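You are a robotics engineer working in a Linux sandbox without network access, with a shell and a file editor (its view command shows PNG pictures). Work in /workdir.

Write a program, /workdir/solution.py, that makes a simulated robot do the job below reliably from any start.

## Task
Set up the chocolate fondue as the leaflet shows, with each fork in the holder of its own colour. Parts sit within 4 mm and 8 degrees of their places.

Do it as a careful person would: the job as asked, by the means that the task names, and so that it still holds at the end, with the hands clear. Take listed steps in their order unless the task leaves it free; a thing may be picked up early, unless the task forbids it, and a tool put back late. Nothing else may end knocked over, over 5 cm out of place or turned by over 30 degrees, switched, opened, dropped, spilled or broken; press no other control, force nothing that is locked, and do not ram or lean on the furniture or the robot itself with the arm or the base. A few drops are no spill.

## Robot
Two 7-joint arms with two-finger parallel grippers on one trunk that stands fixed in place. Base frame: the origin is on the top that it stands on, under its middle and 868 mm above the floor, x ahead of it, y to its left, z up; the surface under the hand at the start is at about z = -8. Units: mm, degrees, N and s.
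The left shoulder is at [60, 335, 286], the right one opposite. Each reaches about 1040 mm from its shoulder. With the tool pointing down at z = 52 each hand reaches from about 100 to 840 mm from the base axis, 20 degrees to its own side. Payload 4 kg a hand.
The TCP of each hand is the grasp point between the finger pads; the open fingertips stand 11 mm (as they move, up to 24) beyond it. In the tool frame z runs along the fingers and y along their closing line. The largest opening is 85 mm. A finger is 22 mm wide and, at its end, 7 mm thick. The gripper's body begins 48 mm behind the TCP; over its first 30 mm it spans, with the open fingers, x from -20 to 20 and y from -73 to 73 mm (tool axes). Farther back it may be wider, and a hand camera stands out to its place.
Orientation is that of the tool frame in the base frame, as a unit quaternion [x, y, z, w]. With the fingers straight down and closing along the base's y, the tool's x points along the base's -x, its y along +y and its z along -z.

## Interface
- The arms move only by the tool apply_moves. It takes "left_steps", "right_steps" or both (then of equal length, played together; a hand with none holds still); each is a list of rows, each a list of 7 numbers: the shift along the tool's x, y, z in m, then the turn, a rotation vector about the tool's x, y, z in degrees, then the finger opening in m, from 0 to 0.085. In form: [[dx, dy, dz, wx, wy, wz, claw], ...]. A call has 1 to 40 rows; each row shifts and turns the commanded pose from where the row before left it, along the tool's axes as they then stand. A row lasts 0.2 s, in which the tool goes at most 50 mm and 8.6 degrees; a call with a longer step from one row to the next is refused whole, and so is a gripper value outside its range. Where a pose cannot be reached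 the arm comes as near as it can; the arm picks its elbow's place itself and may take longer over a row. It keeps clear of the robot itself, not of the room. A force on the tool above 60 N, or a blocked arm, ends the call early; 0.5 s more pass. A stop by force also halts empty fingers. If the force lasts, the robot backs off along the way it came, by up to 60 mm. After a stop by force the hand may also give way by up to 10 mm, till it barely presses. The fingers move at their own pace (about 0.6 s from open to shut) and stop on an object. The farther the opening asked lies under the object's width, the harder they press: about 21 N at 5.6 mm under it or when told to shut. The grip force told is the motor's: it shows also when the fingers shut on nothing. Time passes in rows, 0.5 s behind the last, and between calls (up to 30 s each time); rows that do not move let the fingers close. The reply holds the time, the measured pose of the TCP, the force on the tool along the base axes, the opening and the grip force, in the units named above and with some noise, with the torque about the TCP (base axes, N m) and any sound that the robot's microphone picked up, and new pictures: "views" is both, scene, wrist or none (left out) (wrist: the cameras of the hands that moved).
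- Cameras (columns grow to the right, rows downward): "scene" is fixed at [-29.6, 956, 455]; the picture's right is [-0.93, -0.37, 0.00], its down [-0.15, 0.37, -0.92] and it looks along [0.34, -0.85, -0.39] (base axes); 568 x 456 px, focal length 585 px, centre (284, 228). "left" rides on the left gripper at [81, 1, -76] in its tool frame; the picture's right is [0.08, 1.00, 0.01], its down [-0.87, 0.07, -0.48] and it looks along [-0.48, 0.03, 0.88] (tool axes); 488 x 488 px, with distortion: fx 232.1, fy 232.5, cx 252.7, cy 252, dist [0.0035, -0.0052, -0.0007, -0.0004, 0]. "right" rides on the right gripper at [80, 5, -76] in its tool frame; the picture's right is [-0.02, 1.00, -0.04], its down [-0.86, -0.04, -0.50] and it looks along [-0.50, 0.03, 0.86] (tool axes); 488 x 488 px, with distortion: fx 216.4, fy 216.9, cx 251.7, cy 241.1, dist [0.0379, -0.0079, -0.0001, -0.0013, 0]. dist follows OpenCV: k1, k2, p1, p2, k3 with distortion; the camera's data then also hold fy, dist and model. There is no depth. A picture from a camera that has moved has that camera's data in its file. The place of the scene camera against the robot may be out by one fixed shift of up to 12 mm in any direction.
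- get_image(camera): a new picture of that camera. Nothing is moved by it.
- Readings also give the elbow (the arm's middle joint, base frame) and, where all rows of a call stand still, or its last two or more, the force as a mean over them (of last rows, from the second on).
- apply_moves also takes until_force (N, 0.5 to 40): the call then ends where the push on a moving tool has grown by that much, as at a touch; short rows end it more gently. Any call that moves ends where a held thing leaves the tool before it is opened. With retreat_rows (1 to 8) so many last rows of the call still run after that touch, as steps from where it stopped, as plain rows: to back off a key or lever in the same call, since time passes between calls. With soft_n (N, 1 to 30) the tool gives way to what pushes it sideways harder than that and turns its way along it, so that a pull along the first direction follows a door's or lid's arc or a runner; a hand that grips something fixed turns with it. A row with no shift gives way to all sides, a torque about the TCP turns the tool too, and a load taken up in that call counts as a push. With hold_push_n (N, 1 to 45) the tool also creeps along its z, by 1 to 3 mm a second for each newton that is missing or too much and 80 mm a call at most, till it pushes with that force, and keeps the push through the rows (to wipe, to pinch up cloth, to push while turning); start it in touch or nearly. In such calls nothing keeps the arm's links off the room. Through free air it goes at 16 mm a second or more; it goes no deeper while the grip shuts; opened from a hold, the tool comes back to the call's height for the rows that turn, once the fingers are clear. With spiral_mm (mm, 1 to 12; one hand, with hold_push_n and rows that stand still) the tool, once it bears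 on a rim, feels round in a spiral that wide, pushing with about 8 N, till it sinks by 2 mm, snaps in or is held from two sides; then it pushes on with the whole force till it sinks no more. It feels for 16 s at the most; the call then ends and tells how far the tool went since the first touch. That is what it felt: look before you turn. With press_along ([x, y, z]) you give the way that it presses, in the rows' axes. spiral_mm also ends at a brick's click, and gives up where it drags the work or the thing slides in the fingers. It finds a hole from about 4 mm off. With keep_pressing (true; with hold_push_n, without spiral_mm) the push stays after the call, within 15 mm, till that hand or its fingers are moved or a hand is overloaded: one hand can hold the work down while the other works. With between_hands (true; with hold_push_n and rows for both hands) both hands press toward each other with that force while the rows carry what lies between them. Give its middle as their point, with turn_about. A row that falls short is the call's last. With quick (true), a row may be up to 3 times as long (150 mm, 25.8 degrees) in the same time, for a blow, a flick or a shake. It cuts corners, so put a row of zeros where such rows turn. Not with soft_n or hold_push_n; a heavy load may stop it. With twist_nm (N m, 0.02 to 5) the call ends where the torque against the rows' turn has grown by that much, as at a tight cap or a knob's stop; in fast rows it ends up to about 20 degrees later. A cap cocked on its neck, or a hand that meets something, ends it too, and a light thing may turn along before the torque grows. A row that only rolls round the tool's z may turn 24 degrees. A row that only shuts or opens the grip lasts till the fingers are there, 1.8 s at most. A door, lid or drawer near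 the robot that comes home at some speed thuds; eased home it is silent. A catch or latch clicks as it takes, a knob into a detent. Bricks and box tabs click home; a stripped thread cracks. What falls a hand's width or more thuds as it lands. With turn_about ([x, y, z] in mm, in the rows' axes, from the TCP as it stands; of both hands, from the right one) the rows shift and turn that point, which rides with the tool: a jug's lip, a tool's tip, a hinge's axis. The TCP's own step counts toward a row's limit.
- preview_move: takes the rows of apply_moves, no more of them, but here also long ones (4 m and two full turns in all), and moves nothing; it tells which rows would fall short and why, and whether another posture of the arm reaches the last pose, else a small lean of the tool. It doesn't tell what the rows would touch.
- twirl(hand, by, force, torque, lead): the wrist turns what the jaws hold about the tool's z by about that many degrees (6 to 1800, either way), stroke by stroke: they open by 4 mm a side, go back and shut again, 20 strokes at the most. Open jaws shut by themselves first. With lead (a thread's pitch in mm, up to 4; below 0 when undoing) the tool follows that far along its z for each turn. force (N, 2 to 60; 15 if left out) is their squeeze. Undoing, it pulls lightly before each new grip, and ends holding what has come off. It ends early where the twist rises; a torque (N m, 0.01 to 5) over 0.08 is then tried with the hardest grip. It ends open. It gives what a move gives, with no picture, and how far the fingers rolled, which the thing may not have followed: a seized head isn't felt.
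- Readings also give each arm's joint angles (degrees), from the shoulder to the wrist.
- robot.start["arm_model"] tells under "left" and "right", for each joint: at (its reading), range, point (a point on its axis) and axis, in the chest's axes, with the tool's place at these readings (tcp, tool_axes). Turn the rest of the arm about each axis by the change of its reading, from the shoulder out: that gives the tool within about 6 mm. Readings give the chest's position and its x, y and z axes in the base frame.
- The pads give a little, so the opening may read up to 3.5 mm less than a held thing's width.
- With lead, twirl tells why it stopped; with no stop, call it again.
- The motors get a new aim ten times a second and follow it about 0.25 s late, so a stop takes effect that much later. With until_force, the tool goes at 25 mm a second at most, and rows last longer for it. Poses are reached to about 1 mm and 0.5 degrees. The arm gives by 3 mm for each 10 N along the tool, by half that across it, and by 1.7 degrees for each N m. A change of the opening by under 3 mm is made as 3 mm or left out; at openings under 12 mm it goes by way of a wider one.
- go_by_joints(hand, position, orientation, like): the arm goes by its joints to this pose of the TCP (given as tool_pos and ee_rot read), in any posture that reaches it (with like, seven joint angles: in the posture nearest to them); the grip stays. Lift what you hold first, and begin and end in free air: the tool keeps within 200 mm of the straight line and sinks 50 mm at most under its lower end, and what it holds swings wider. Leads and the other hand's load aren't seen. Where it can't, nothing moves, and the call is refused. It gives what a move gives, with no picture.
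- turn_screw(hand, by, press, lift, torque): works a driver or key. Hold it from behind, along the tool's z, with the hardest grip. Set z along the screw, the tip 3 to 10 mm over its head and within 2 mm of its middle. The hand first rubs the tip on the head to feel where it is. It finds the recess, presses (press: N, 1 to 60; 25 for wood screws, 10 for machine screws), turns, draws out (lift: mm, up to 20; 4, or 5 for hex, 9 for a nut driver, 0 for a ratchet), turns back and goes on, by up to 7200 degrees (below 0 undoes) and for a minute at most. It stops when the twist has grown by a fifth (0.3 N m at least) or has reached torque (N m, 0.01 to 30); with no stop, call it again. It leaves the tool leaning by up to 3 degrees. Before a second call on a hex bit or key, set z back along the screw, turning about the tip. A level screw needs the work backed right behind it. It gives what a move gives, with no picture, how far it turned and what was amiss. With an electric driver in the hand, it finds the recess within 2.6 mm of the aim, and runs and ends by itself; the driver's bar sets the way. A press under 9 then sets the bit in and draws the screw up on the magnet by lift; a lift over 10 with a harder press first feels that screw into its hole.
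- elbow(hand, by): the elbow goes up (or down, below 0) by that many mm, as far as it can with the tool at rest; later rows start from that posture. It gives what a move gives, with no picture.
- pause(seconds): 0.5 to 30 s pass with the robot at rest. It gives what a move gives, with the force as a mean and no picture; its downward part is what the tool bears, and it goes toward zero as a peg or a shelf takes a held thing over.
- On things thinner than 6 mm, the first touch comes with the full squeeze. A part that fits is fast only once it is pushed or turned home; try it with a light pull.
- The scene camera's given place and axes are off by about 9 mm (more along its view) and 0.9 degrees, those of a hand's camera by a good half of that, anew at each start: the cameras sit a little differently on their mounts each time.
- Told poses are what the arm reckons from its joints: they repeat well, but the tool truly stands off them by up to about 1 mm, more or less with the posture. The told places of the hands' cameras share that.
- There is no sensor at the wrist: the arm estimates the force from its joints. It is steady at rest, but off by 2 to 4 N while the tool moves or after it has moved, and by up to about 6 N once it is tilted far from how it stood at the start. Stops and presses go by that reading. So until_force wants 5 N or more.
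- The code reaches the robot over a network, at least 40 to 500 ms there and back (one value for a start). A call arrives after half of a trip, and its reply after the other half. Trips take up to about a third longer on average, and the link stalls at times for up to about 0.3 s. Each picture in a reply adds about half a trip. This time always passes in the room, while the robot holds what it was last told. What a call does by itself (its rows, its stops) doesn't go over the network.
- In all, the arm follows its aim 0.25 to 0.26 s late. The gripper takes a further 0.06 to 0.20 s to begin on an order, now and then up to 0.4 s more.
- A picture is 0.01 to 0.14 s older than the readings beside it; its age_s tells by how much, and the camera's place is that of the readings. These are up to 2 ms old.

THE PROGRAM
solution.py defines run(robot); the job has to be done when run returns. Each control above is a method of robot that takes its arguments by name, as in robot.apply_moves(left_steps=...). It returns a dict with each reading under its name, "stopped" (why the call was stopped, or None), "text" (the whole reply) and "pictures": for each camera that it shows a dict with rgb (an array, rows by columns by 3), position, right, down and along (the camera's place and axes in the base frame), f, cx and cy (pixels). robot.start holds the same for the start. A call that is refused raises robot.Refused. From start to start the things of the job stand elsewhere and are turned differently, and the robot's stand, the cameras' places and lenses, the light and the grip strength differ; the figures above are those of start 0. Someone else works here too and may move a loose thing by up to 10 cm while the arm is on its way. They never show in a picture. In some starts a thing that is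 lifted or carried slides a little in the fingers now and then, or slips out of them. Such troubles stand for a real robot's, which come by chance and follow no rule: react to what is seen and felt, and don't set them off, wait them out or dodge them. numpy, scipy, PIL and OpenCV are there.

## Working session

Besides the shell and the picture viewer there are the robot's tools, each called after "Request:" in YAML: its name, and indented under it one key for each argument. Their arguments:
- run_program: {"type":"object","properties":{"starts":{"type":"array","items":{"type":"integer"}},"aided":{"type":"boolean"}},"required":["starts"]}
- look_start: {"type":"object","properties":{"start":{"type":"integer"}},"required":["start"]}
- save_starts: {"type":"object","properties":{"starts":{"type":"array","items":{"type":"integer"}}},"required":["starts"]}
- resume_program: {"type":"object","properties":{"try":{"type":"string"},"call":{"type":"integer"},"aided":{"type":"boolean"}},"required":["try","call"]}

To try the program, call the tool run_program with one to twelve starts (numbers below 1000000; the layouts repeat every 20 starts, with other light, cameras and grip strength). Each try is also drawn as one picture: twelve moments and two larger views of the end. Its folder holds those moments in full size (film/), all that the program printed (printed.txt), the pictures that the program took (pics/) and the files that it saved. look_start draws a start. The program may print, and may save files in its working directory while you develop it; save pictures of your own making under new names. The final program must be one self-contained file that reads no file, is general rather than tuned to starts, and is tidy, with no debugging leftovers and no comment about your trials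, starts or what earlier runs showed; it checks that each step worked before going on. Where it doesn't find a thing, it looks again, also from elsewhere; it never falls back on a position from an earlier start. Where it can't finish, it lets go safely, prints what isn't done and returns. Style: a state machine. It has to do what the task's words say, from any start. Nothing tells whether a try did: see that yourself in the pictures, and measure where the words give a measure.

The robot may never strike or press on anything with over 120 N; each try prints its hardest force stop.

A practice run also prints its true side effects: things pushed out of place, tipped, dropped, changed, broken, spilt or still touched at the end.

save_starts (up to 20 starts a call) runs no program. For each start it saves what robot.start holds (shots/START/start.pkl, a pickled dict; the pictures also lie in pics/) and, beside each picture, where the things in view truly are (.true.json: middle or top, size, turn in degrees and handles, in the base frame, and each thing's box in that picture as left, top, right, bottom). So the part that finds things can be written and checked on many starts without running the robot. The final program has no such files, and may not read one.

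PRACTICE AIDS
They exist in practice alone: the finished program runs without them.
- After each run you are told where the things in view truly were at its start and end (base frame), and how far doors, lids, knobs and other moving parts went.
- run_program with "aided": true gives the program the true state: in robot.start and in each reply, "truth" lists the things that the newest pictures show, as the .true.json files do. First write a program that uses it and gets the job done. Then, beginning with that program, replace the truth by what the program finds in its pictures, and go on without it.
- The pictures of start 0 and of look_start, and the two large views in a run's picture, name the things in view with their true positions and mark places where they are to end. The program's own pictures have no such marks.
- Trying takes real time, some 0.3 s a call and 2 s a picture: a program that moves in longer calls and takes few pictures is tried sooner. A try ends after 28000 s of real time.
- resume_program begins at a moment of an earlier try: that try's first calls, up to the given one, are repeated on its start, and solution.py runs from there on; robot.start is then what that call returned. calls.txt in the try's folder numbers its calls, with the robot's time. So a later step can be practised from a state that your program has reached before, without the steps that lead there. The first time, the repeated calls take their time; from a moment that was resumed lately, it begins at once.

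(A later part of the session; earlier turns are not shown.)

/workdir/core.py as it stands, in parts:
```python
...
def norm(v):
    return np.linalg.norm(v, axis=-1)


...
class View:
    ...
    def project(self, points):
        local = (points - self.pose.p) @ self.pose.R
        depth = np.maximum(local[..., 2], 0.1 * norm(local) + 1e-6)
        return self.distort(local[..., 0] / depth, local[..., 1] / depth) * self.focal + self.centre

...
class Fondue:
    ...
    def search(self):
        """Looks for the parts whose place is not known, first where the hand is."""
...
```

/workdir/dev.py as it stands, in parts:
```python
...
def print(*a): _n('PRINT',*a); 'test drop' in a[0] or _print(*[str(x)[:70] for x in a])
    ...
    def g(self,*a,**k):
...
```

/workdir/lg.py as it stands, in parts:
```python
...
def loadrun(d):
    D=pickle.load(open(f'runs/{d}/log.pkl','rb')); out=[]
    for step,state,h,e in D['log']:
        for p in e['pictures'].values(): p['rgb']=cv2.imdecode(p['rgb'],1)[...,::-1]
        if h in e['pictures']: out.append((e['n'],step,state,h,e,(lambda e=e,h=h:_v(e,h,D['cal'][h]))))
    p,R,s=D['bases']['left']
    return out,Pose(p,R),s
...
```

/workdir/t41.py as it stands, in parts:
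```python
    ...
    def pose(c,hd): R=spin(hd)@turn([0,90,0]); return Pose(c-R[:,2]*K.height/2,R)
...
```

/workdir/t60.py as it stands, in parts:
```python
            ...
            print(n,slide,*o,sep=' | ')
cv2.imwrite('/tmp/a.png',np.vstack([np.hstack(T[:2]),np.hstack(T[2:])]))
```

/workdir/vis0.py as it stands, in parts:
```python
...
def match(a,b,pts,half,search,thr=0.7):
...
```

```bash
cd /workdir && python3 rep.py 033 | cut -c1-300; grep -n -E "DROP" runs/033_start*/log.txt | cut -c6-80 | tr '\n' ';'; echo; awk '/== fuel tub carry/{f=1} f' runs/033_start1/log.txt | grep -v -E "^  #|base seen" | cut -c1-150 | uniq | head -90
```

```text
033_start1 forks 143.7/0 86.0/0 201.7/0 259.9/0 | slide flame ring/seat#616 [ 1 -1 -8] tilt179; slide flame ring/seat#664 [0 0 3] tilt180; slide flame ring/seat#792 [0 1 3] tilt180
033_start12 forks 2.9/2 2.8/2 2.6/2 3.5/2 | 
033_start16 forks 2.8/2 3.0/2 3.2/2 3.1/2 | slide pot/carry#390 [0 0 3] tilt1
033_start19 forks 4.5/2 2.9/2 2.8/2 3.2/2 | slide burner cup/seat#84 [-2 -1  2] tilt0; SLIP pot ring/lift#230 z192
033_start3 forks 3.0/3 3.5/3 3.1/2 2.9/2 | SLIP burner cup/lift#77 z73; SLIP burner cup/lift#110 z80; SLIP burner cup/lift#143 z63
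033_start4 forks 2.9/2 2.4/2 1.9/1 1.8/2 | 
033_start6 forks 2.5/2 2.9/2 2.5/2 2.7/2 | slide fuel tub/carry#101 [-1  0  3] tilt2; slide pot/lift#363 [0 1 9] tilt5
033_start8 forks 3.3/2 1.9/2 2.4/2 3.4/2 | 
033_start1/log.txt:204:DROP flame ring over seat;033_start12/log.txt:71:DROP burner cup over seat;033_start12/log.txt:449:DROP pot 2 15;033_start12/log.txt:490:DROP pot over seat;033_start16/log.txt:71:DROP burner cup over seat;033_start16/log.txt:458:DROP pot 4 21;033_start16/log.txt:498:DROP pot over seat;033_start19/log.txt:480:DROP pot 7 37;033_start19/log.txt:521:DROP pot over seat;033_start3/log.txt:206:DROP burner cup over seat;033_start3/log.txt:625:DROP pot 4 17;033_start3/log.txt:666:DROP pot over seat;033_start4/log.txt:385:DROP pot ring over seat;033_start4/log.txt:453:DROP pot 2 36;033_start4/log.txt:494:DROP pot over seat;033_start6/log.txt:171:DROP flame ring over seat;033_start6/log.txt:585:DROP pot 8 19;033_start6/log.txt:626:DROP pot over seat;033_start8/log.txt:156:DROP burner cup over seat;033_start8/log.txt:580:DROP pot 4 37;033_start8/log.txt:619:DROP pot over seat;
== fuel tub carry t=241.3
     TRUE fuel paste tub [272.0, 58.0, 96.0] z [79.0, 113.0] tilt 1 yaw 58.0
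   hold sup 0.77 n 60  d [0.1 -0.0 -0.2] rot [0.1 0.9 -0.0] -> [271.6 59.5 78.1] lean 0.1 yaw 20.3
== fuel tub seat t=248.5
     TRUE fuel paste tub [272.0, 60.0, 40.0] z [23.0, 57.0] tilt 1 yaw 58.0
   hold sup 0.74 n 58  d [0.2 -0.0 -0.2] rot [0.0 0.5 -0.0] -> [271.6 60.3 22.6] lean 0.2 yaw 20.2
  part rel target [-0.4 0.3 0.2] lean 0.2 yaw -0.1
== fuel tub release t=258.5
== fuel tub verify t=263.7
     TRUE fuel paste tub [272.0, 60.0, 40.0] z [23.0, 56.0] tilt 0 yaw 59.0
   confirm fuel tub v1 sup 0.86 n 73 d [-0.1 -0.1 0.6] -> [272.2 60.1 22.8] lean 0.4 yaw 20.3 mid [272.2 60.0 39.4]
== fuel tub choose t=265.7
  plan flame ring right [-33 -10 0] held [-8 -10 0] open 79 cost 14.4 place [271.8 60.0 44.0] lean 0.0 yaw -39.7
== flame ring approach t=279.4
     TRUE flame ring [191.0, 373.0, 11.0] z [2.0, 20.0] tilt 0 yaw 109.0
   confirm flame ring v1 sup 0.87 n 90 d [0.5 -1.0 0.0] -> [191.2 372.8 1.6] lean 0.4 yaw -25.5 mid [191.2 372.8 10.3]
   confirm leg v1 sup 0.92 n 76 d [0.4 -0.7 -0.0] -> [314.8 233.6 2.9] lean 0.3 yaw -0.0 mid [314.8 233.8 51.4]
   confirm leg v1 sup 0.94 n 31 d [0.4 -0.9 0.1] -> [261.6 228.1 2.2] lean 0.6 yaw 0.0 mid [261.6 228.6 50.7]
   confirm pot ring v1 sup 0.87 n 118 d [-0.0 -0.9 -0.1] -> [318.8 375.2 12.7] lean 0.2 yaw 7.9 mid [318.8 375.2 16.5]
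     TRUE flame ring [211.0, 435.0, 11.0] z [2.0, 20.0] tilt 0 yaw 107.0
   confirm flame ring v1 sup 0.00 n 89 False
PRINT The flame ring may have moved.
   INSPECT flame ring mid [190.7 373.8 10.3] lean 0
   INSPECTED False
== flame ring search t=311.0
   confirm leg v6 sup 0.89 n 267 d [0.1 -0.1 0.2] -> [366.3 220.3 2.4] lean 0.2 yaw -0.0 mid [366.4 220.4 50.9]
   confirm leg v6 sup 0.91 n 355 d [0.1 -0.1 0.3] -> [314.5 234.1 3.2] lean 0.4 yaw -0.0 mid [314.4 234.5 51.7]
   confirm leg v6 sup 0.83 n 236 d [0.1 -0.1 0.2] -> [261.3 228.8 2.4] lean 0.6 yaw 0.0 mid [261.2 229.4 50.9]
   confirm pot ring v6 sup 0.95 n 1118 d [-0.1 -0.1 -0.0] -> [318.8 376.0 12.8] lean 0.3 yaw 7.8 mid [318.7 376.0 16.5]
   standing flame ring 0.90 [211.3 435.6 1.6] lean 0.3 yaw 17.0
== flame ring choose t=331.2
  plan flame ring left [-155 20 -0] held [-173 20 0] open 79 cost 17.9 place [272.3 60.2 43.9] lean 0.0 yaw -84.7
== flame ring approach t=331.2
     TRUE flame ring [211.0, 435.0, 11.0] z [2.0, 20.0] tilt 0 yaw 107.0
   confirm leg v1 sup 0.96 n 47 d [-0.3 -1.1 0.1] -> [260.9 227.8 2.3] lean 0.4 yaw -0.0 mid [260.9 228.2 50.8]
   confirm pot ring v1 sup 0.97 n 137 d [-0.2 -0.4 -0.0] -> [318.7 375.7 12.8] lean 0.3 yaw 7.8 mid [318.7 375.7 16.5]
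   confirm flame ring v1 sup 0.90 n 87 d [-0.2 -0.5 -0.1] -> [211.1 435.1 1.5] lean 0.2 yaw 17.0 mid [211.1 435.1 10.3]
     TRUE flame ring [211.0, 435.0, 11.0] z [2.0, 20.0] tilt 0 yaw 107.0
   confirm flame ring v1 sup 0.88 n 85 d [-0.5 -1.0 0.0] -> [210.8 434.5 1.7] lean 0.4 yaw 17.0 mid [210.9 434.5 10.4]
   confirm flame ring v2 sup 0.87 n 172 d [-0.2 -0.7 0.2] -> [211.1 434.8 1.8] lean 0.2 yaw 17.0 mid [211.2 434.8 10.6]
== flame ring grasp t=343.1
     TRUE flame ring [211.0, 435.0, 11.0] z [2.0, 20.0] tilt 0 yaw 107.0
   hold sup 0.98 n 55  d [-0.1 -0.1 -0.2] rot [0.0 -0.2 -0.0] -> [211.2 434.6 2.1] lean 0.4 yaw 17.1
== flame ring lift t=348.8
     TRUE flame ring [211.0, 434.0, 61.0] z [52.0, 70.0] tilt 0 yaw 107.0
   hold sup 0.98 n 55  d [-0.2 -0.1 -0.1] rot [0.0 0.0 0.0] -> [211.0 434.2 52.1] lean 0.2 yaw 17.1
DROP flame ring over seat
PRINT flame ring: test drop
== flame ring recover t=358.8
== flame ring search t=363.1
   confirm leg v6 sup 0.94 n 253 d [-0.4 -0.0 0.1] -> [365.8 220.4 2.3] lean 0.2 yaw 0.0 mid [366.0 220.2 50.8]
   confirm leg v6 sup 0.99 n 279 d [-0.4 0.3 0.1] -> [314.0 234.5 3.0] lean 0.2 yaw 0.0 mid [314.0 234.3 51.5]
   confirm leg v6 sup 0.98 n 237 d [-0.4 0.8 0.2] -> [260.8 229.8 2.3] lean 0.1 yaw -0.0 mid [260.8 229.7 50.8]
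   confirm green fork v6 sup 0.89 n 408 d [0.3 -0.6 -0.1] -> [236.5 -138.3 1.9] lean 0.3 yaw -0.1 mid [236.6 -137.9 77.4]
   standing flame ring 0.68 [329.4 12.2 19.6] lean 0.2 yaw -25.2
== flame ring choose t=396.1
  plan flame ring right [-63 -0 -0] held [-38 0 0] open 79 cost 10.9 place [271.8 60.0 44.0] lean 0.0 yaw -84.7
== flame ring approach t=396.1
     TRUE flame ring [330.0, 12.0, 29.0] z [19.0, 38.0] tilt 180 yaw 94.0
   confirm leg v1 sup 0.88 n 68 d [-0.3 -0.1 -0.0] -> [366.0 220.3 2.2] lean 0.2 yaw -0.0 mid [366.1 220.4 50.7]
   confirm pot v1 sup 0.74 n 92 d [0.9 -0.5 0.0] -> [320.4 -191.9 1.2] lean 0.6 yaw -20.6 mid [320.0 -191.9 34.0]
   confirm green fork v1 sup 0.83 n 53 d [0.2 -1.8 0.0] -> [236.4 -139.5 2.1] lean 2.5 yaw -0.1 mid [237.3 -136.3 77.5]
   confirm flame ring v1 sup 0.66 n 89 d [0.1 -0.4 -0.1] -> [329.5 11.7 19.5] lean 0.1 yaw -25.2 mid [329.5 11.8 28.3]
     TRUE flame ring [330.0, 12.0, 29.0] z [19.0, 38.0] tilt 180 yaw 94.0
   confirm flame ring v1 sup 0.65 n 88 d [0.2 -0.3 -0.2] -> [329.5 11.9 19.4] lean 0.2 yaw -25.2 mid [329.6 11.9 28.2]
   confirm flame ring v2 sup 0.66 n 176 d [0.1 -0.4 -0.3] -> [329.5 11.8 19.3] lean 0.1 yaw -25.2 mid [329.5 11.8 28.1]
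== flame ring grasp t=408.9
     TRUE flame ring [330.0, 13.0, 29.0] z [19.0, 38.0] tilt 180 yaw 95.0
   hold sup 0.76 n 58  d [-0.1 0.0 -0.4] rot [0.0 0.3 0.0] -> [330.2 12.0 19.8] lean 0.3 yaw -25.3
== flame ring lift t=415.9
     TRUE flame ring [330.0, 12.0, 78.0] z [69.0, 87.0] tilt 180 yaw 95.0
   hold sup 0.76 n 58  d [-0.0 -0.1 -0.0] rot [0.0 -0.5 -0.0] -> [329.6 11.9 68.7] lean 0.6 yaw -25.3
== flame ring carry t=418.9
     TRUE flame ring [272.0, 60.0, 99.0] z [89.0, 109.0] tilt 179 yaw 35.0
   hold sup 0.74 n 58  d [0.1 0.1 -0.1] rot [-0.0 -0.1 0.0] -> [272.0 60.0 89.3] lean 0.6 yaw -84.7
== flame ring seat t=424.3
     TRUE flame ring [273.0, 61.0, 66.0] z [56.0, 75.0] tilt 180 yaw 35.0
   hold sup 0.67 n 58  d [0.1 0.1 -0.5] rot [-0.1 -0.8 0.0] -> [272.4 60.5 56.4] lean 0.8 yaw -84.7
     TRUE flame ring [272.0, 61.0, 66.0] z [56.0, 75.0] tilt 180 yaw 35.0
   hold sup 0.72 n 58  d [0.1 0.1 -1.0] rot [-0.1 -0.9 -0.0] -> [272.0 61.0 56.6] lean 0.1 yaw -84.7
     TRUE flame ring [271.0, 60.0, 66.0] z [56.0, 75.0] tilt 180 yaw 35.0
   hold sup 0.78 n 58  d [0.1 -0.1 -0.7] rot [0.0 -1.0 0.0] -> [270.7 59.3 56.6] lean 0.1 yaw -84.7
     TRUE flame ring [274.0, 63.0, 66.0] z [56.0, 75.0] tilt 180 yaw 35.0
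   hold sup 0.74 n 58  d [0.0 0.1 -0.5] rot [-0.1 -0.9 -0.0] -> [273.6 62.3 56.4] lean 0.0 yaw -84.7
     TRUE flame ring [270.0, 58.0, 66.0] z [56.0, 75.0] tilt 180 yaw 35.0
   hold sup 0.72 n 58  d [0.1 0.1 -0.5] rot [-0.0 -0.5 0.0] -> [270.0 57.3 56.5] lean 0.3 yaw -84.7
     TRUE flame ring [273.0, 62.0, 66.0] z [56.0, 75.0] tilt 180 yaw 36.0
   hold sup 0.74 n 58  d [0.5 -0.1 -0.4] rot [0.0 -0.9 -0.0] -> [272.4 61.4 56.3] lean 0.3 yaw -84.7
     TRUE flame ring [275.0, 64.0, 66.0] z [56.0, 75.0] tilt 180 yaw 36.0
   hold sup 0.72 n 58  d [0.4 0.0 -0.6] rot [-0.0 -1.0 -0.0] -> [274.6 64.0 56.5] lean 0.3 yaw -84.7
```

```bash
cd /workdir && awk '/plan burner/{f=1} /plan fuel/{f=0} f' runs/033_start3/log.txt | grep -v -E "base seen|confirm (leg|pot|fuel|flame|red|yel|gre|blu)" | sed -e 's/ j \[[^]]*\]//' | awk '/^==/{s=$0} !(s~/approach|search|choose/ && /^  #/)' | cut -c1-170 | uniq | head -90
```

```text
  plan burner cup right [-82 1 -0] held [-83 0 0] open 73 cost 10.2 place [272.0 31.6 21.5] lean 0.0 yaw -87.8
== burner cup approach t=192.1
     TRUE burner cup [209.0, 231.0, 17.0] z [4.0, 29.0] tilt 0 yaw -128.0
   confirm burner cup v1 sup 0.75 n 114 d [-0.2 0.0 0.1] -> [208.4 231.0 3.6] lean 0.7 yaw 0.0 mid [208.3 231.1 15.6]
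     TRUE burner cup [209.0, 231.0, 17.0] z [4.0, 29.0] tilt 0 yaw -128.0
   confirm burner cup v1 sup 0.86 n 114 d [0.1 -0.6 0.2] -> [208.7 230.3 3.7] lean 0.6 yaw 0.0 mid [208.7 230.4 15.7]
   confirm burner cup v2 sup 0.78 n 228 d [0.0 -0.4 0.3] -> [208.6 230.6 3.8] lean 0.9 yaw 0.0 mid [208.5 230.7 15.8]
== burner cup grasp t=212.2
  #73 r ap 2 p [209.1 232.0 68.2] a [-82.1 0.3 -0.0] F [1.9 -1.1 -0.1] gap 73.3  
  #74 r ap 9 until p [208.8 230.5 33.1] a [-82.7 0.9 0.2] F [0.8 -0.8 2.0] gap 73.3  
  #75 r ap 2 p [208.8 230.6 33.4] a [-82.7 0.7 0.2] F [0.9 -0.7 1.8] gap 47.6  
  #76 r ap 1 p [208.8 230.6 33.4] a [-82.7 0.7 0.2] F [1.1 -0.7 1.8] gap 47.6  PIC
     TRUE burner cup [209.0, 231.0, 17.0] z [4.0, 29.0] tilt 0 yaw -128.0
   hold sup 0.82 n 66  d [-1.0 -0.1 0.6] rot [0.1 -0.3 -0.0] -> [208.9 229.6 3.3] lean 1.1 yaw -0.2
== burner cup lift t=219.7
  #77 r ap 8 p [208.4 231.0 73.3] a [-82.7 0.6 0.4] F [1.1 -0.2 -0.5] gap 15.6 STOP stopped in row 6 (right hand): the held thing left the tool; the commanded pose is now
  #78 r ap 1 p [208.4 231.0 73.3] a [-82.7 0.7 0.3] F [0.5 -0.8 -0.3] gap 0.0  PIC
     TRUE burner cup [209.0, 229.0, 17.0] z [4.0, 29.0] tilt 0 yaw -127.0
PRINT burner cup: it slipped out of the fingers
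== burner cup recover t=223.1
  #79 r ap 2 p [208.4 230.9 73.2] a [-82.7 0.7 0.3] F [0.5 -0.8 -0.3] gap 8.1  
  #80 r ap 7 until p [208.6 230.6 133.8] a [-82.6 0.7 0.3] F [0.2 0.1 -0.4] gap 8.1  
== burner cup search t=228.7
   standing burner cup 0.80 [208.9 229.5 3.9] lean 1.0 yaw -0.0
== burner cup choose t=269.9
  plan burner cup right [-75 0 -1] held [-75 0 0] open 73 cost 10.2 place [272.0 31.6 21.5] lean 0.0 yaw -72.8
== burner cup approach t=288.6
     TRUE burner cup [209.0, 229.0, 17.0] z [4.0, 29.0] tilt 0 yaw -127.0
   confirm burner cup v1 sup 0.80 n 114 d [-0.3 -0.0 0.2] -> [208.6 229.5 4.1] lean 0.8 yaw 0.0 mid [208.6 229.7 16.1]
     TRUE burner cup [209.0, 229.0, 17.0] z [4.0, 29.0] tilt 0 yaw -127.0
   confirm burner cup v1 sup 0.82 n 114 d [-0.2 -0.3 0.0] -> [208.7 229.2 3.9] lean 1.0 yaw -0.0 mid [208.8 229.4 15.9]
   confirm burner cup v2 sup 0.78 n 228 d [-0.2 -0.1 0.2] -> [208.7 229.4 4.1] lean 0.9 yaw 0.0 mid [208.7 229.6 16.1]
== burner cup grasp t=302.1
  #106 r ap 2 p [208.6 229.9 69.2] a [-75.0 0.6 -1.0] F [1.7 0.0 1.9] gap 73.6  
  #107 r ap 9 until p [209.2 229.2 33.2] a [-74.9 0.9 -0.0] F [0.4 -0.1 1.5] gap 73.6  
  #108 r ap 2 p [209.1 229.5 33.7] a [-75.0 0.8 -0.1] F [0.6 0.0 1.4] gap 48.9  
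  #109 r ap 1 p [209.1 229.5 33.7] a [-75.0 0.9 -0.0] F [0.7 -0.1 1.6] gap 48.9  PIC
     TRUE burner cup [209.0, 229.0, 17.0] z [4.0, 29.0] tilt 0 yaw -127.0
   hold sup 0.80 n 69  d [-1.1 -0.1 -0.0] rot [0.0 -0.4 -0.0] -> [209.3 228.4 4.2] lean 1.3 yaw -0.0
== burner cup lift t=309.6
  #110 r ap 8 p [209.5 229.5 79.6] a [-74.9 0.8 0.1] F [1.4 0.7 -0.4] gap 26.5 STOP stopped in row 7 (right hand): the held thing left the tool; the commanded pose is now
  #111 r ap 1 p [209.4 229.5 79.3] a [-74.9 0.8 0.1] F [1.4 0.9 -0.2] gap 0.0  PIC
     TRUE burner cup [210.0, 230.0, 17.0] z [4.0, 29.0] tilt 0 yaw -125.0
PRINT burner cup: it slipped out of the fingers
== burner cup recover t=313.2
  #112 r ap 2 p [209.4 229.6 79.4] a [-75.0 0.8 0.1] F [1.4 0.9 -0.2] gap 8.1  
  #113 r ap 7 until p [208.8 229.6 139.5] a [-74.9 0.7 -0.0] F [0.9 -0.3 -0.4] gap 8.1  
== burner cup search t=318.6
   standing burner cup 0.79 [209.3 230.0 3.8] lean 0.8 yaw -0.0
== burner cup choose t=358.9
  plan burner cup right [-83 1 -1] held [-83 0 0] open 73 cost 10.2 place [272.0 31.6 21.5] lean 0.0 yaw -87.8
== burner cup approach t=377.6
     TRUE burner cup [210.0, 230.0, 17.0] z [4.0, 29.0] tilt 0 yaw -125.0
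   confirm burner cup v1 sup 0.71 n 114 d [-0.1 0.2 0.1] -> [209.2 230.2 3.8] lean 0.7 yaw 0.0 mid [209.1 230.3 15.8]
     TRUE burner cup [210.0, 230.0, 17.0] z [4.0, 29.0] tilt 0 yaw -125.0
   confirm burner cup v1 sup 0.82 n 114 d [0.0 -0.5 0.2] -> [209.3 229.6 3.9] lean 0.8 yaw -0.0 mid [209.4 229.7 15.9]
   confirm burner cup v2 sup 0.74 n 228 d [0.0 -0.2 0.3] -> [209.3 229.9 4.1] lean 0.8 yaw 0.0 mid [209.3 230.0 16.1]
== burner cup grasp t=391.2
  #139 r ap 2 p [209.0 230.7 68.8] a [-82.5 0.3 -0.3] F [0.8 -0.1 2.5] gap 73.3  
  #140 r ap 9 until p [209.2 230.8 32.3] a [-82.5 0.8 -0.4] F [0.9 1.9 1.8] gap 73.3  
  #141 r ap 2 p [209.1 230.7 32.3] a [-82.5 1.0 0.1] F [0.6 1.7 1.9] gap 48.1  
  #142 r ap 1 p [209.1 230.7 32.3] a [-82.5 1.0 0.1] F [0.6 1.5 1.8] gap 48.1  PIC
     TRUE burner cup [209.0, 230.0, 17.0] z [4.0, 29.0] tilt 0 yaw -126.0
   hold sup 0.79 n 67  d [-1.2 -0.3 0.7] rot [0.1 -0.2 0.0] -> [209.1 228.6 3.4] lean 0.9 yaw 0.0
== burner cup lift t=399.2
  #143 r ap 8 p [208.5 230.6 63.1] a [-82.5 0.8 0.1] F [0.8 1.4 -1.2] gap 22.1 STOP stopped in row 5 (right hand): the held thing left the tool; the commanded pose is now
  #144 r ap 1 p [208.5 230.6 63.0] a [-82.5 0.8 0.1] F [0.8 1.4 -1.2] gap 0.0  PIC
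     TRUE burner cup [209.0, 230.0, 17.0] z [4.0, 29.0] tilt 0 yaw -128.0
PRINT burner cup: it slipped out of the fingers
== burner cup recover t=402.3
  #145 r ap 2 p [208.5 230.6 63.0] a [-82.5 0.8 0.1] F [0.8 1.4 -1.2] gap 8.1  
  #146 r ap 7 until p [208.5 230.7 123.2] a [-82.5 0.8 0.1] F [-0.2 0.2 -0.7] gap 8.1  
== burner cup search t=407.7
   standing burner cup 0.78 [209.2 229.7 3.7] lean 0.8 yaw -0.0
== burner cup choose t=448.2
  plan burner cup right [-83 1 -0] held [-83 0 0] open 73 cost 10.2 place [272.0 31.6 21.5] lean 0.0 yaw -87.8
== burner cup approach t=466.9
     TRUE burner cup [209.0, 230.0, 17.0] z [4.0, 29.0] tilt 0 yaw -128.0
   confirm burner cup v1 sup 0.80 n 114 d [-0.5 -0.1 0.1] -> [208.7 229.6 3.8] lean 1.1 yaw -0.0 mid [208.8 229.8 15.8]
     TRUE burner cup [209.0, 230.0, 17.0] z [4.0, 29.0] tilt 0 yaw -128.0
   confirm burner cup v1 sup 0.82 n 114 d [-0.0 -0.2 0.2] -> [209.2 229.5 3.9] lean 0.8 yaw -0.0 mid [209.3 229.6 15.9]
   confirm burner cup v2 sup 0.78 n 228 d [-0.1 -0.1 0.3] -> [209.1 229.6 4.0] lean 0.9 yaw 0.0 mid [209.1 229.8 16.0]
== burner cup grasp t=480.4
  #172 r ap 2 p [210.0 229.5 68.9] a [-82.5 0.6 -0.2] F [0.6 -0.9 3.1] gap 72.8  
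  #173 r ap 9 until p [209.0 230.1 32.9] a [-82.5 1.0 -0.3] F [1.6 -0.4 1.3] gap 72.8  
  #174 r ap 2 p [209.0 229.9 32.8] a [-82.5 1.1 -0.2] F [1.3 -0.5 1.4] gap 47.6  
  #175 r ap 1 p [209.0 229.9 32.8] a [-82.5 1.1 -0.2] F [1.1 -0.5 1.5] gap 47.6  PIC
     TRUE burner cup [209.0, 230.0, 17.0] z [4.0, 29.0] tilt 0 yaw -128.0
   hold sup 0.78 n 65  d [-1.0 -0.2 0.4] rot [0.0 -0.2 -0.0] -> [208.9 228.5 3.6] lean 1.1 yaw 0.0
== burner cup lift t=487.9
```

```bash
cd /workdir && python3 - <<'P'
import glob,re,collections
C=collections.Counter();N=collections.Counter()
for f in sorted(glob.glob('runs/0*/log.txt')):
    st='';o=[];g=None;t0=0
    for l in open(f):
        m=re.match(r'== (.*) (\w+) t=(\S+)',l)
        if m:
            st=m[1],m[2]
            if m[2]=='lift': N[m[1].rstrip(' 123').split()[-1] if 'fork' in m[1] else m[1].rstrip(' 123')]+=1
        m=re.search(r'#\d+ (\w) .* a (\[.*?\]).* gap (\S+)',l)
        if m and st and st[1]=='grasp': g=m[1],m[3],m[2]
        if 'left the tool' in l and 'STOP' in l: o.append(f"{st[0]}/{st[1]} row{re.search(r'row (\d+)',l)[1]} {g[0]} gap{g[1]}"); C[st[0].rstrip(' 123')]+=1
    if o: print(f[5:-8],'; '.join(o))
print(C,N)
P
```

```text
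011_start0 pot ring/lift row5 r gap10.8
011_start2 burner cup/lift row8 r gap49.8; leg 3/lift row1 l gap14.8; leg 3/carry row8 l gap14.4
014_start1 pot ring/carry row6 r gap10.8
015_start22 fuel tub/lift row20 l gap40.7
017_start35 burner cup/carry row9 r gap47.6
018_start49 flame ring/lift row8 r gap55.2; flame ring/lift row6 r gap55.2; pot ring/lift row8 r gap11.1
019_start63 fuel tub/lift row5 r gap39.3
019_start67 fuel tub/lift row8 r gap40.0; fuel tub/carry row9 r gap40.0
019_start69 burner cup/carry row6 r gap52.0; fuel tub/lift row7 r gap42.0
020_start71 blue fork/lift row8 l gap11.6
020_start79 fuel tub/lift row8 r gap40.8
020_start88 flame ring/lift row5 r gap52.1
021_start70 leg 1/lift row8 r gap14.4; leg 1/lift row8 r gap14.8; leg 2/lift row7 r gap14.8; yellow fork/carry row12 r gap12.7
021_start77 yellow fork/seat row9 r gap12.1
023_start102 blue fork/carry row20 r gap12.1
023_start107 flame ring/carry row10 r gap55.2
023_start108 leg 1/carry row8 r gap14.1
024_start118 flame ring/lift row7 r gap53.3
025_start108 flame ring/lift row6 r gap52.0
025_start113 leg 1/rest row25 r gap14.1
025_start118 burner cup/rest row4 r gap49.7
025_start120 pot ring/lift row4 r gap10.9
030_start149 leg 3/carry row5 r gap14.8
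030_start153 pot ring/lift row5 r gap10.0
032_start0 flame ring/lift row6 r gap56.0
032_start18 fuel tub/lift row5 r gap40.0
033_start19 pot ring/lift row5 r gap10.8
033_start3 burner cup/lift row6 r gap47.6; burner cup/lift row7 r gap48.9; burner cup/lift row5 r gap48.1
Counter({'leg': 8, 'burner cup': 7, 'fuel tub': 7, 'flame ring': 7, 'pot ring': 6, 'blue fork': 2, 'yellow fork': 2}) Counter({'fork': 1086, 'leg': 418, 'burner cup': 169, 'fuel tub': 168, 'flame ring': 154, 'pot': 142, 'pot ring': 130})
```

```bash
cd /workdir && cat > t61.py <<'P'
from lg import *
out,base,s=loadrun('033_start1'); T=[]
for n,step,state,h,e,mk in out:
    t=[t for t in e.get('truth') or [] if t['name']=='flame ring']
    if step=='flame ring' and t and state in('approach','grasp','inspect') and len(T)<24 and (t[0]['tilt']>90 or len(T)<1 or state=='grasp'):
        v=mk(); c=v.project(np.array(t[0]['centre'],float)); r=int(45*v.focal[0]/norm(v.pose.p-t[0]['centre']))
        im=cv2.getRectSubPix(np.ascontiguousarray(np.uint8(v.rgb)[...,::-1]),(2*r,2*r),tuple(map(float,c))); im=cv2.resize(im,(260,260),interpolation=cv2.INTER_CUBIC); cv2.putText(im,f"{n} {state[:3]} {t[0]['tilt']}",(3,15),0,.5,(0,255,255),2); T.append(im)
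T=T[:10]
cv2.imwrite('/tmp/a.png',np.vstack([np.hstack(T[:5]),np.hstack(T[5:])]))
P
python3 t61.py; cat src/42_tumbled.py; grep -E "INSPECT|standing flame|fallen flame|plan " runs/033_start1/log.txt | cut -c1-140
```

```text
# ---------------------------------------------------------------- parts that have fallen

def smoothness(view):
    """One where the picture is plain or shows a straight edge, zero on the granite's speckles."""
    return np.float32(ramp(cv2.cornerMinEigenVal(np.log(blur(view.grey, 0.7) + 12), 4), 0.003, 0.0006))


class Likeness:
    """Rates many guesses at once of where a part's middle is and which way its axis points."""
    POINTS = 40

    def __init__(self, kind, views, known, terrain):
        self.kind, self.views, self.known, self.terrain = kind, views, known, terrain
        cloud = np.concatenate([thing.surface(2) for thing in known])
        self.clear = [v.clear_of(cloud) for v in views]
        middle = kind.height / 2 * UP
        tubes = [t for t in kind.tubes if not (t.x or t.y)]
        outlines = [outline(tubes, middle + polar(300, a)[[1, 2, 0]]) for a in range(5, 180, 10)]
        picks = [np.linspace(0, len(points) - 1, self.POINTS).astype(int) for points, _ in outlines]
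        self.outlines = np.array([[p[k] - middle, p[k] + d[k] - middle] for (p, d), k in zip(outlines, picks)])
        self.probes = [(name, polar((inner + outer) / 2, around(6 if outer > 6 else 1), z) - middle, weight)
                       for name, z, inner, outer, weight in kind.probes if name != "rim"]
        self.edges = [blur(edge_field(contrast_image(v)), 1) * clear[..., None] for v, clear in zip(views, self.clear)]
        self.paints = {name: [blur(paint(v, name) * (smoothness(v) if name in ("iron", "grey") else 1), 1) * clear
                              for v, clear in zip(views, self.clear)] for name, _, _ in [kind.coat, *self.probes]}

    def coat_at(self, points):
        return sum(v.sample(image, points) for v, image in zip(self.views, self.paints[self.kind.coat[0]]))

    def out_of_rest(self, middles, axes):
        """How far the part's axis would reach into the ground, or one half of it would hang in the air."""
        points = np.array([middles + share * self.kind.height * axes for share in (-0.5, -0.25, 0, 0.25, 0.5)])
        sunk = self.terrain.ground[Terrain.cells(points)] - points[..., 2]
        aloft = points[..., 2] - self.terrain.maps[-1][Terrain.cells(points)] - self.kind.radius
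        return sunk.max(0).clip(0) + np.maximum(aloft[:3].min(0), aloft[2:].min(0)).clip(0)

    def __call__(self, middles, axes):
        total, seen = 0, 0
        for k, view in enumerate(self.views):
            toward = unit(view.pose.p - middles)
            side = unit(np.cross(axes, toward))
            facing = np.stack([np.cross(side, axes), side, axes], 1)
            aspect = np.degrees(np.arccos(0.999 * (toward * axes).sum(1))).astype(int) // 10
            pixels = view.project(middles[:, None, None] + self.outlines[aspect] @ facing[:, None])
            x, y = np.moveaxis(unit(pixels[:, 1] - pixels[:, 0]), -1, 0)
            edges = lookup(self.edges[k], pixels[:, 0])
            total += 2 * (edges[..., 0] * (y * y - x * x) - edges[..., 1] * 2 * x * y).mean(1)
            for name, points, weight in self.probes:
                total += weight * view.sample(self.paints[name][k], middles[:, None] + points @ facing).mean(1)
            seen += lookup(view.clear + self.clear[k], pixels[:, 0]).mean(1) / 2
        return total / np.maximum(seen, 3) - 0.03 * self.out_of_rest(middles, axes)


def fallen_poses(likeness, space, count=8):
    """Likely poses, in any posture, of a part that shows its paint at some of the points of `space`."""
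    dice, kind = np.random.default_rng(0), likeness.kind
    _, z, radius = kind.coat
    evidence = np.float64(likeness.coat_at(space)) ** 4 + 1e-9
    tries = 40000
    axes = unit(dice.normal(size=(tries, 3)))
    middles = (space[dice.choice(len(space), tries, p=evidence / evidence.sum())]
               - (dice.uniform(*z, (tries, 1)) - kind.height / 2) * axes
               + radius * unit(np.cross(axes, dice.normal(size=(tries, 3)))))
    scores = np.concatenate([likeness(middles[k:k + 4000], axes[k:k + 4000]) for k in range(0, tries, 4000)])
    reach = max(kind.height / 2, kind.tubes[0].radius)
    for keep, step in zip(np.geomspace(4000, 300, 40).astype(int), np.geomspace(5, 0.5, 40)):
        best = np.argsort(-scores)[:keep]
        middles, axes, scores = middles[best], axes[best], scores[best]
        turned = unit(axes + dice.normal(0, step / reach, (keep, 3)))
        shifted = (middles + dice.normal(0, 0.4 * step, (keep, 3)) + dice.normal(0, step, (keep, 1)) * axes
                   + dice.uniform(-0.5, 0.5, (keep, 1)) * kind.height * (turned - axes))
        new = likeness(shifted, turned)
        better = new > scores
        middles[better], axes[better], scores[better] = shifted[better], turned[better], new[better]
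    found = []
    while len(found) < count and scores.max() > 0:
        k = scores.argmax()
        found.append(Pose(middles[k] - kind.height / 2 * axes[k], pointing(axes[k])))
        scores[norm(middles - middles[k]) + reach * norm(axes - axes[k]) < 12] = 0
    return found


def fit_fallen(likeness, space):
    """The likeliest fit of a part in any posture."""
    kind, views, known = likeness.kind, likeness.views, likeness.known
    guesses, rated = fallen_poses(likeness, space), [(0.0, Fit(Pose(np.zeros(3))))]
    for pose in guesses + [guess @ Pose(kind.height * UP, turn([0, 180, 0])) for guess in guesses]:
        if kind.grip.lying or pose.lean < 90:
            pose = fit(kind, pose, views, (4, 4, 4, 6, 6, 0), (4, 2.5), known).pose
            pose = turned_to_key(kind, pose, views) if kind.period > 90 else Pose(pose.p, pointing(pose.axis))
            found = fit(kind, pose, views, (4, 4, 4, 6, 6, 2), others=known)
            middle, axis = found.pose([kind.height / 2 * UP]), found.pose.axis[None]
            if found.count > 60 and likeness.out_of_rest(middle, axis)[0] < 5:
                rated.append((found.support + likeness(middle, axis)[0] / 3, found))
    top, best = max(rated, key=first)
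    reversed_ratings = [rating for rating, found in rated if found.pose.axis @ best.pose.axis < -0.5]
    return replace(best, lead=top - max(reversed_ratings, default=0))
   standing flame ring 0.91 [190.7 373.8 1.6] lean 0.1 yaw -25.5
  plan burner cup right [-233 -0 0] held [128 0 0] open 74 cost 13.9 place [271.8 60.0 19.4] lean 0.0 yaw -9.7
  plan fuel tub left [-263 -6 3] held [98 15 0] open 64 cost 34.3 place [272.3 60.2 22.2] lean 0.0 yaw 20.3
  plan flame ring right [-33 -10 0] held [-8 -10 0] open 79 cost 14.4 place [271.8 60.0 44.0] lean 0.0 yaw -39.7
   INSPECT flame ring mid [190.7 373.8 10.3] lean 0
   INSPECTED False
   standing flame ring 0.90 [211.3 435.6 1.6] lean 0.3 yaw 17.0
  plan flame ring left [-155 20 -0] held [-173 20 0] open 79 cost 17.9 place [272.3 60.2 43.9] lean 0.0 yaw -84.7
   standing flame ring 0.68 [329.4 12.2 19.6] lean 0.2 yaw -25.2
  plan flame ring right [-63 -0 -0] held [-38 0 0] open 79 cost 10.9 place [271.8 60.0 44.0] lean 0.0 yaw -84.7
   INSPECT flame ring mid [329.5 11.8 28.1] lean 0
   standing flame ring 0.71 [329.8 11.8 19.9] lean 0.4 yaw 26.6
   INSPECTED ('[329.8 11.7 28.6]', 0.4, '', '[0.00 -0.01 1.00]')
  plan flame ring right [-78 -0 0] held [-105 0 0] open 79 cost 10.9 place [271.8 60.0 44.0] lean 0.0 yaw -84.7
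   INSPECT flame ring mid [329.6 11.6 28.6] lean 1
   standing flame ring 0.67 [330.1 11.1 20.0] lean 0.3 yaw -2.1
   fallen flame ring 0.75 lead 0.090 @[330.0 10.9 28.7] lean 178.5 [-0.03 0.00 -1.00]
   INSPECTED ('[330.1 11.1 28.7]', 0.3, '', '[-0.00 -0.00 1.00]')
  plan flame ring right [-85 -0 0] held [-83 0 0] open 79 cost 10.9 place [271.8 60.0 44.0] lean 0.0 yaw -84.7
   INSPECT flame ring mid [271.8 60.0 52.8] lean 0
   standing flame ring 0.57 [271.0 62.7 41.8] lean 5.8 yaw 14.9
   fallen flame ring 0.74 lead 0.125 @[272.5 63.6 65.7] lean 0.5 [-0.01 0.00 1.00]
   INSPECTED ('[272.5 63.6 65.7]', 0.5, '', '[-0.01 0.00 1.00]')
  plan flame ring right [-231 -0 -0] held [60 0 0] open 79 cost 9.6 place [271.8 60.0 44.0] lean 0.0 yaw -84.7
   INSPECT flame ring mid [272.3 63.5 65.7] lean 0
   standing flame ring 0.57 [270.2 62.3 42.4] lean 10.5 yaw -3.1
   fallen flame ring 0.73 lead 0.098 @[272.5 64.5 65.6] lean 1.3 [0.00 0.02 1.00]
   INSPECTED ('[272.5 64.5 65.6]', 1.3, '', '[0.00 0.02 1.00]')
  plan flame ring right [-248 -1 1] held [45 0 0] open 79 cost 9.6 place [271.8 60.0 44.0] lean 0.0 yaw -84.7
   INSPECT flame ring mid [272.3 64.4 65.6] lean 1
   standing flame ring 0.59 [271.4 64.0 42.2] lean 0.6 yaw -11.1
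   fallen flame ring 0.72 lead 0.104 @[271.5 63.9 65.8] lean 0.4 [0.00 0.01 1.00]
   INSPECTED ('[271.5 63.9 65.8]', 0.4, '', '[0.00 0.01 1.00]')
  plan flame ring right [-250 -0 0] held [52 0 0] open 79 cost 9.6 place [271.8 60.0 44.0] lean 0.0 yaw -84.7
```

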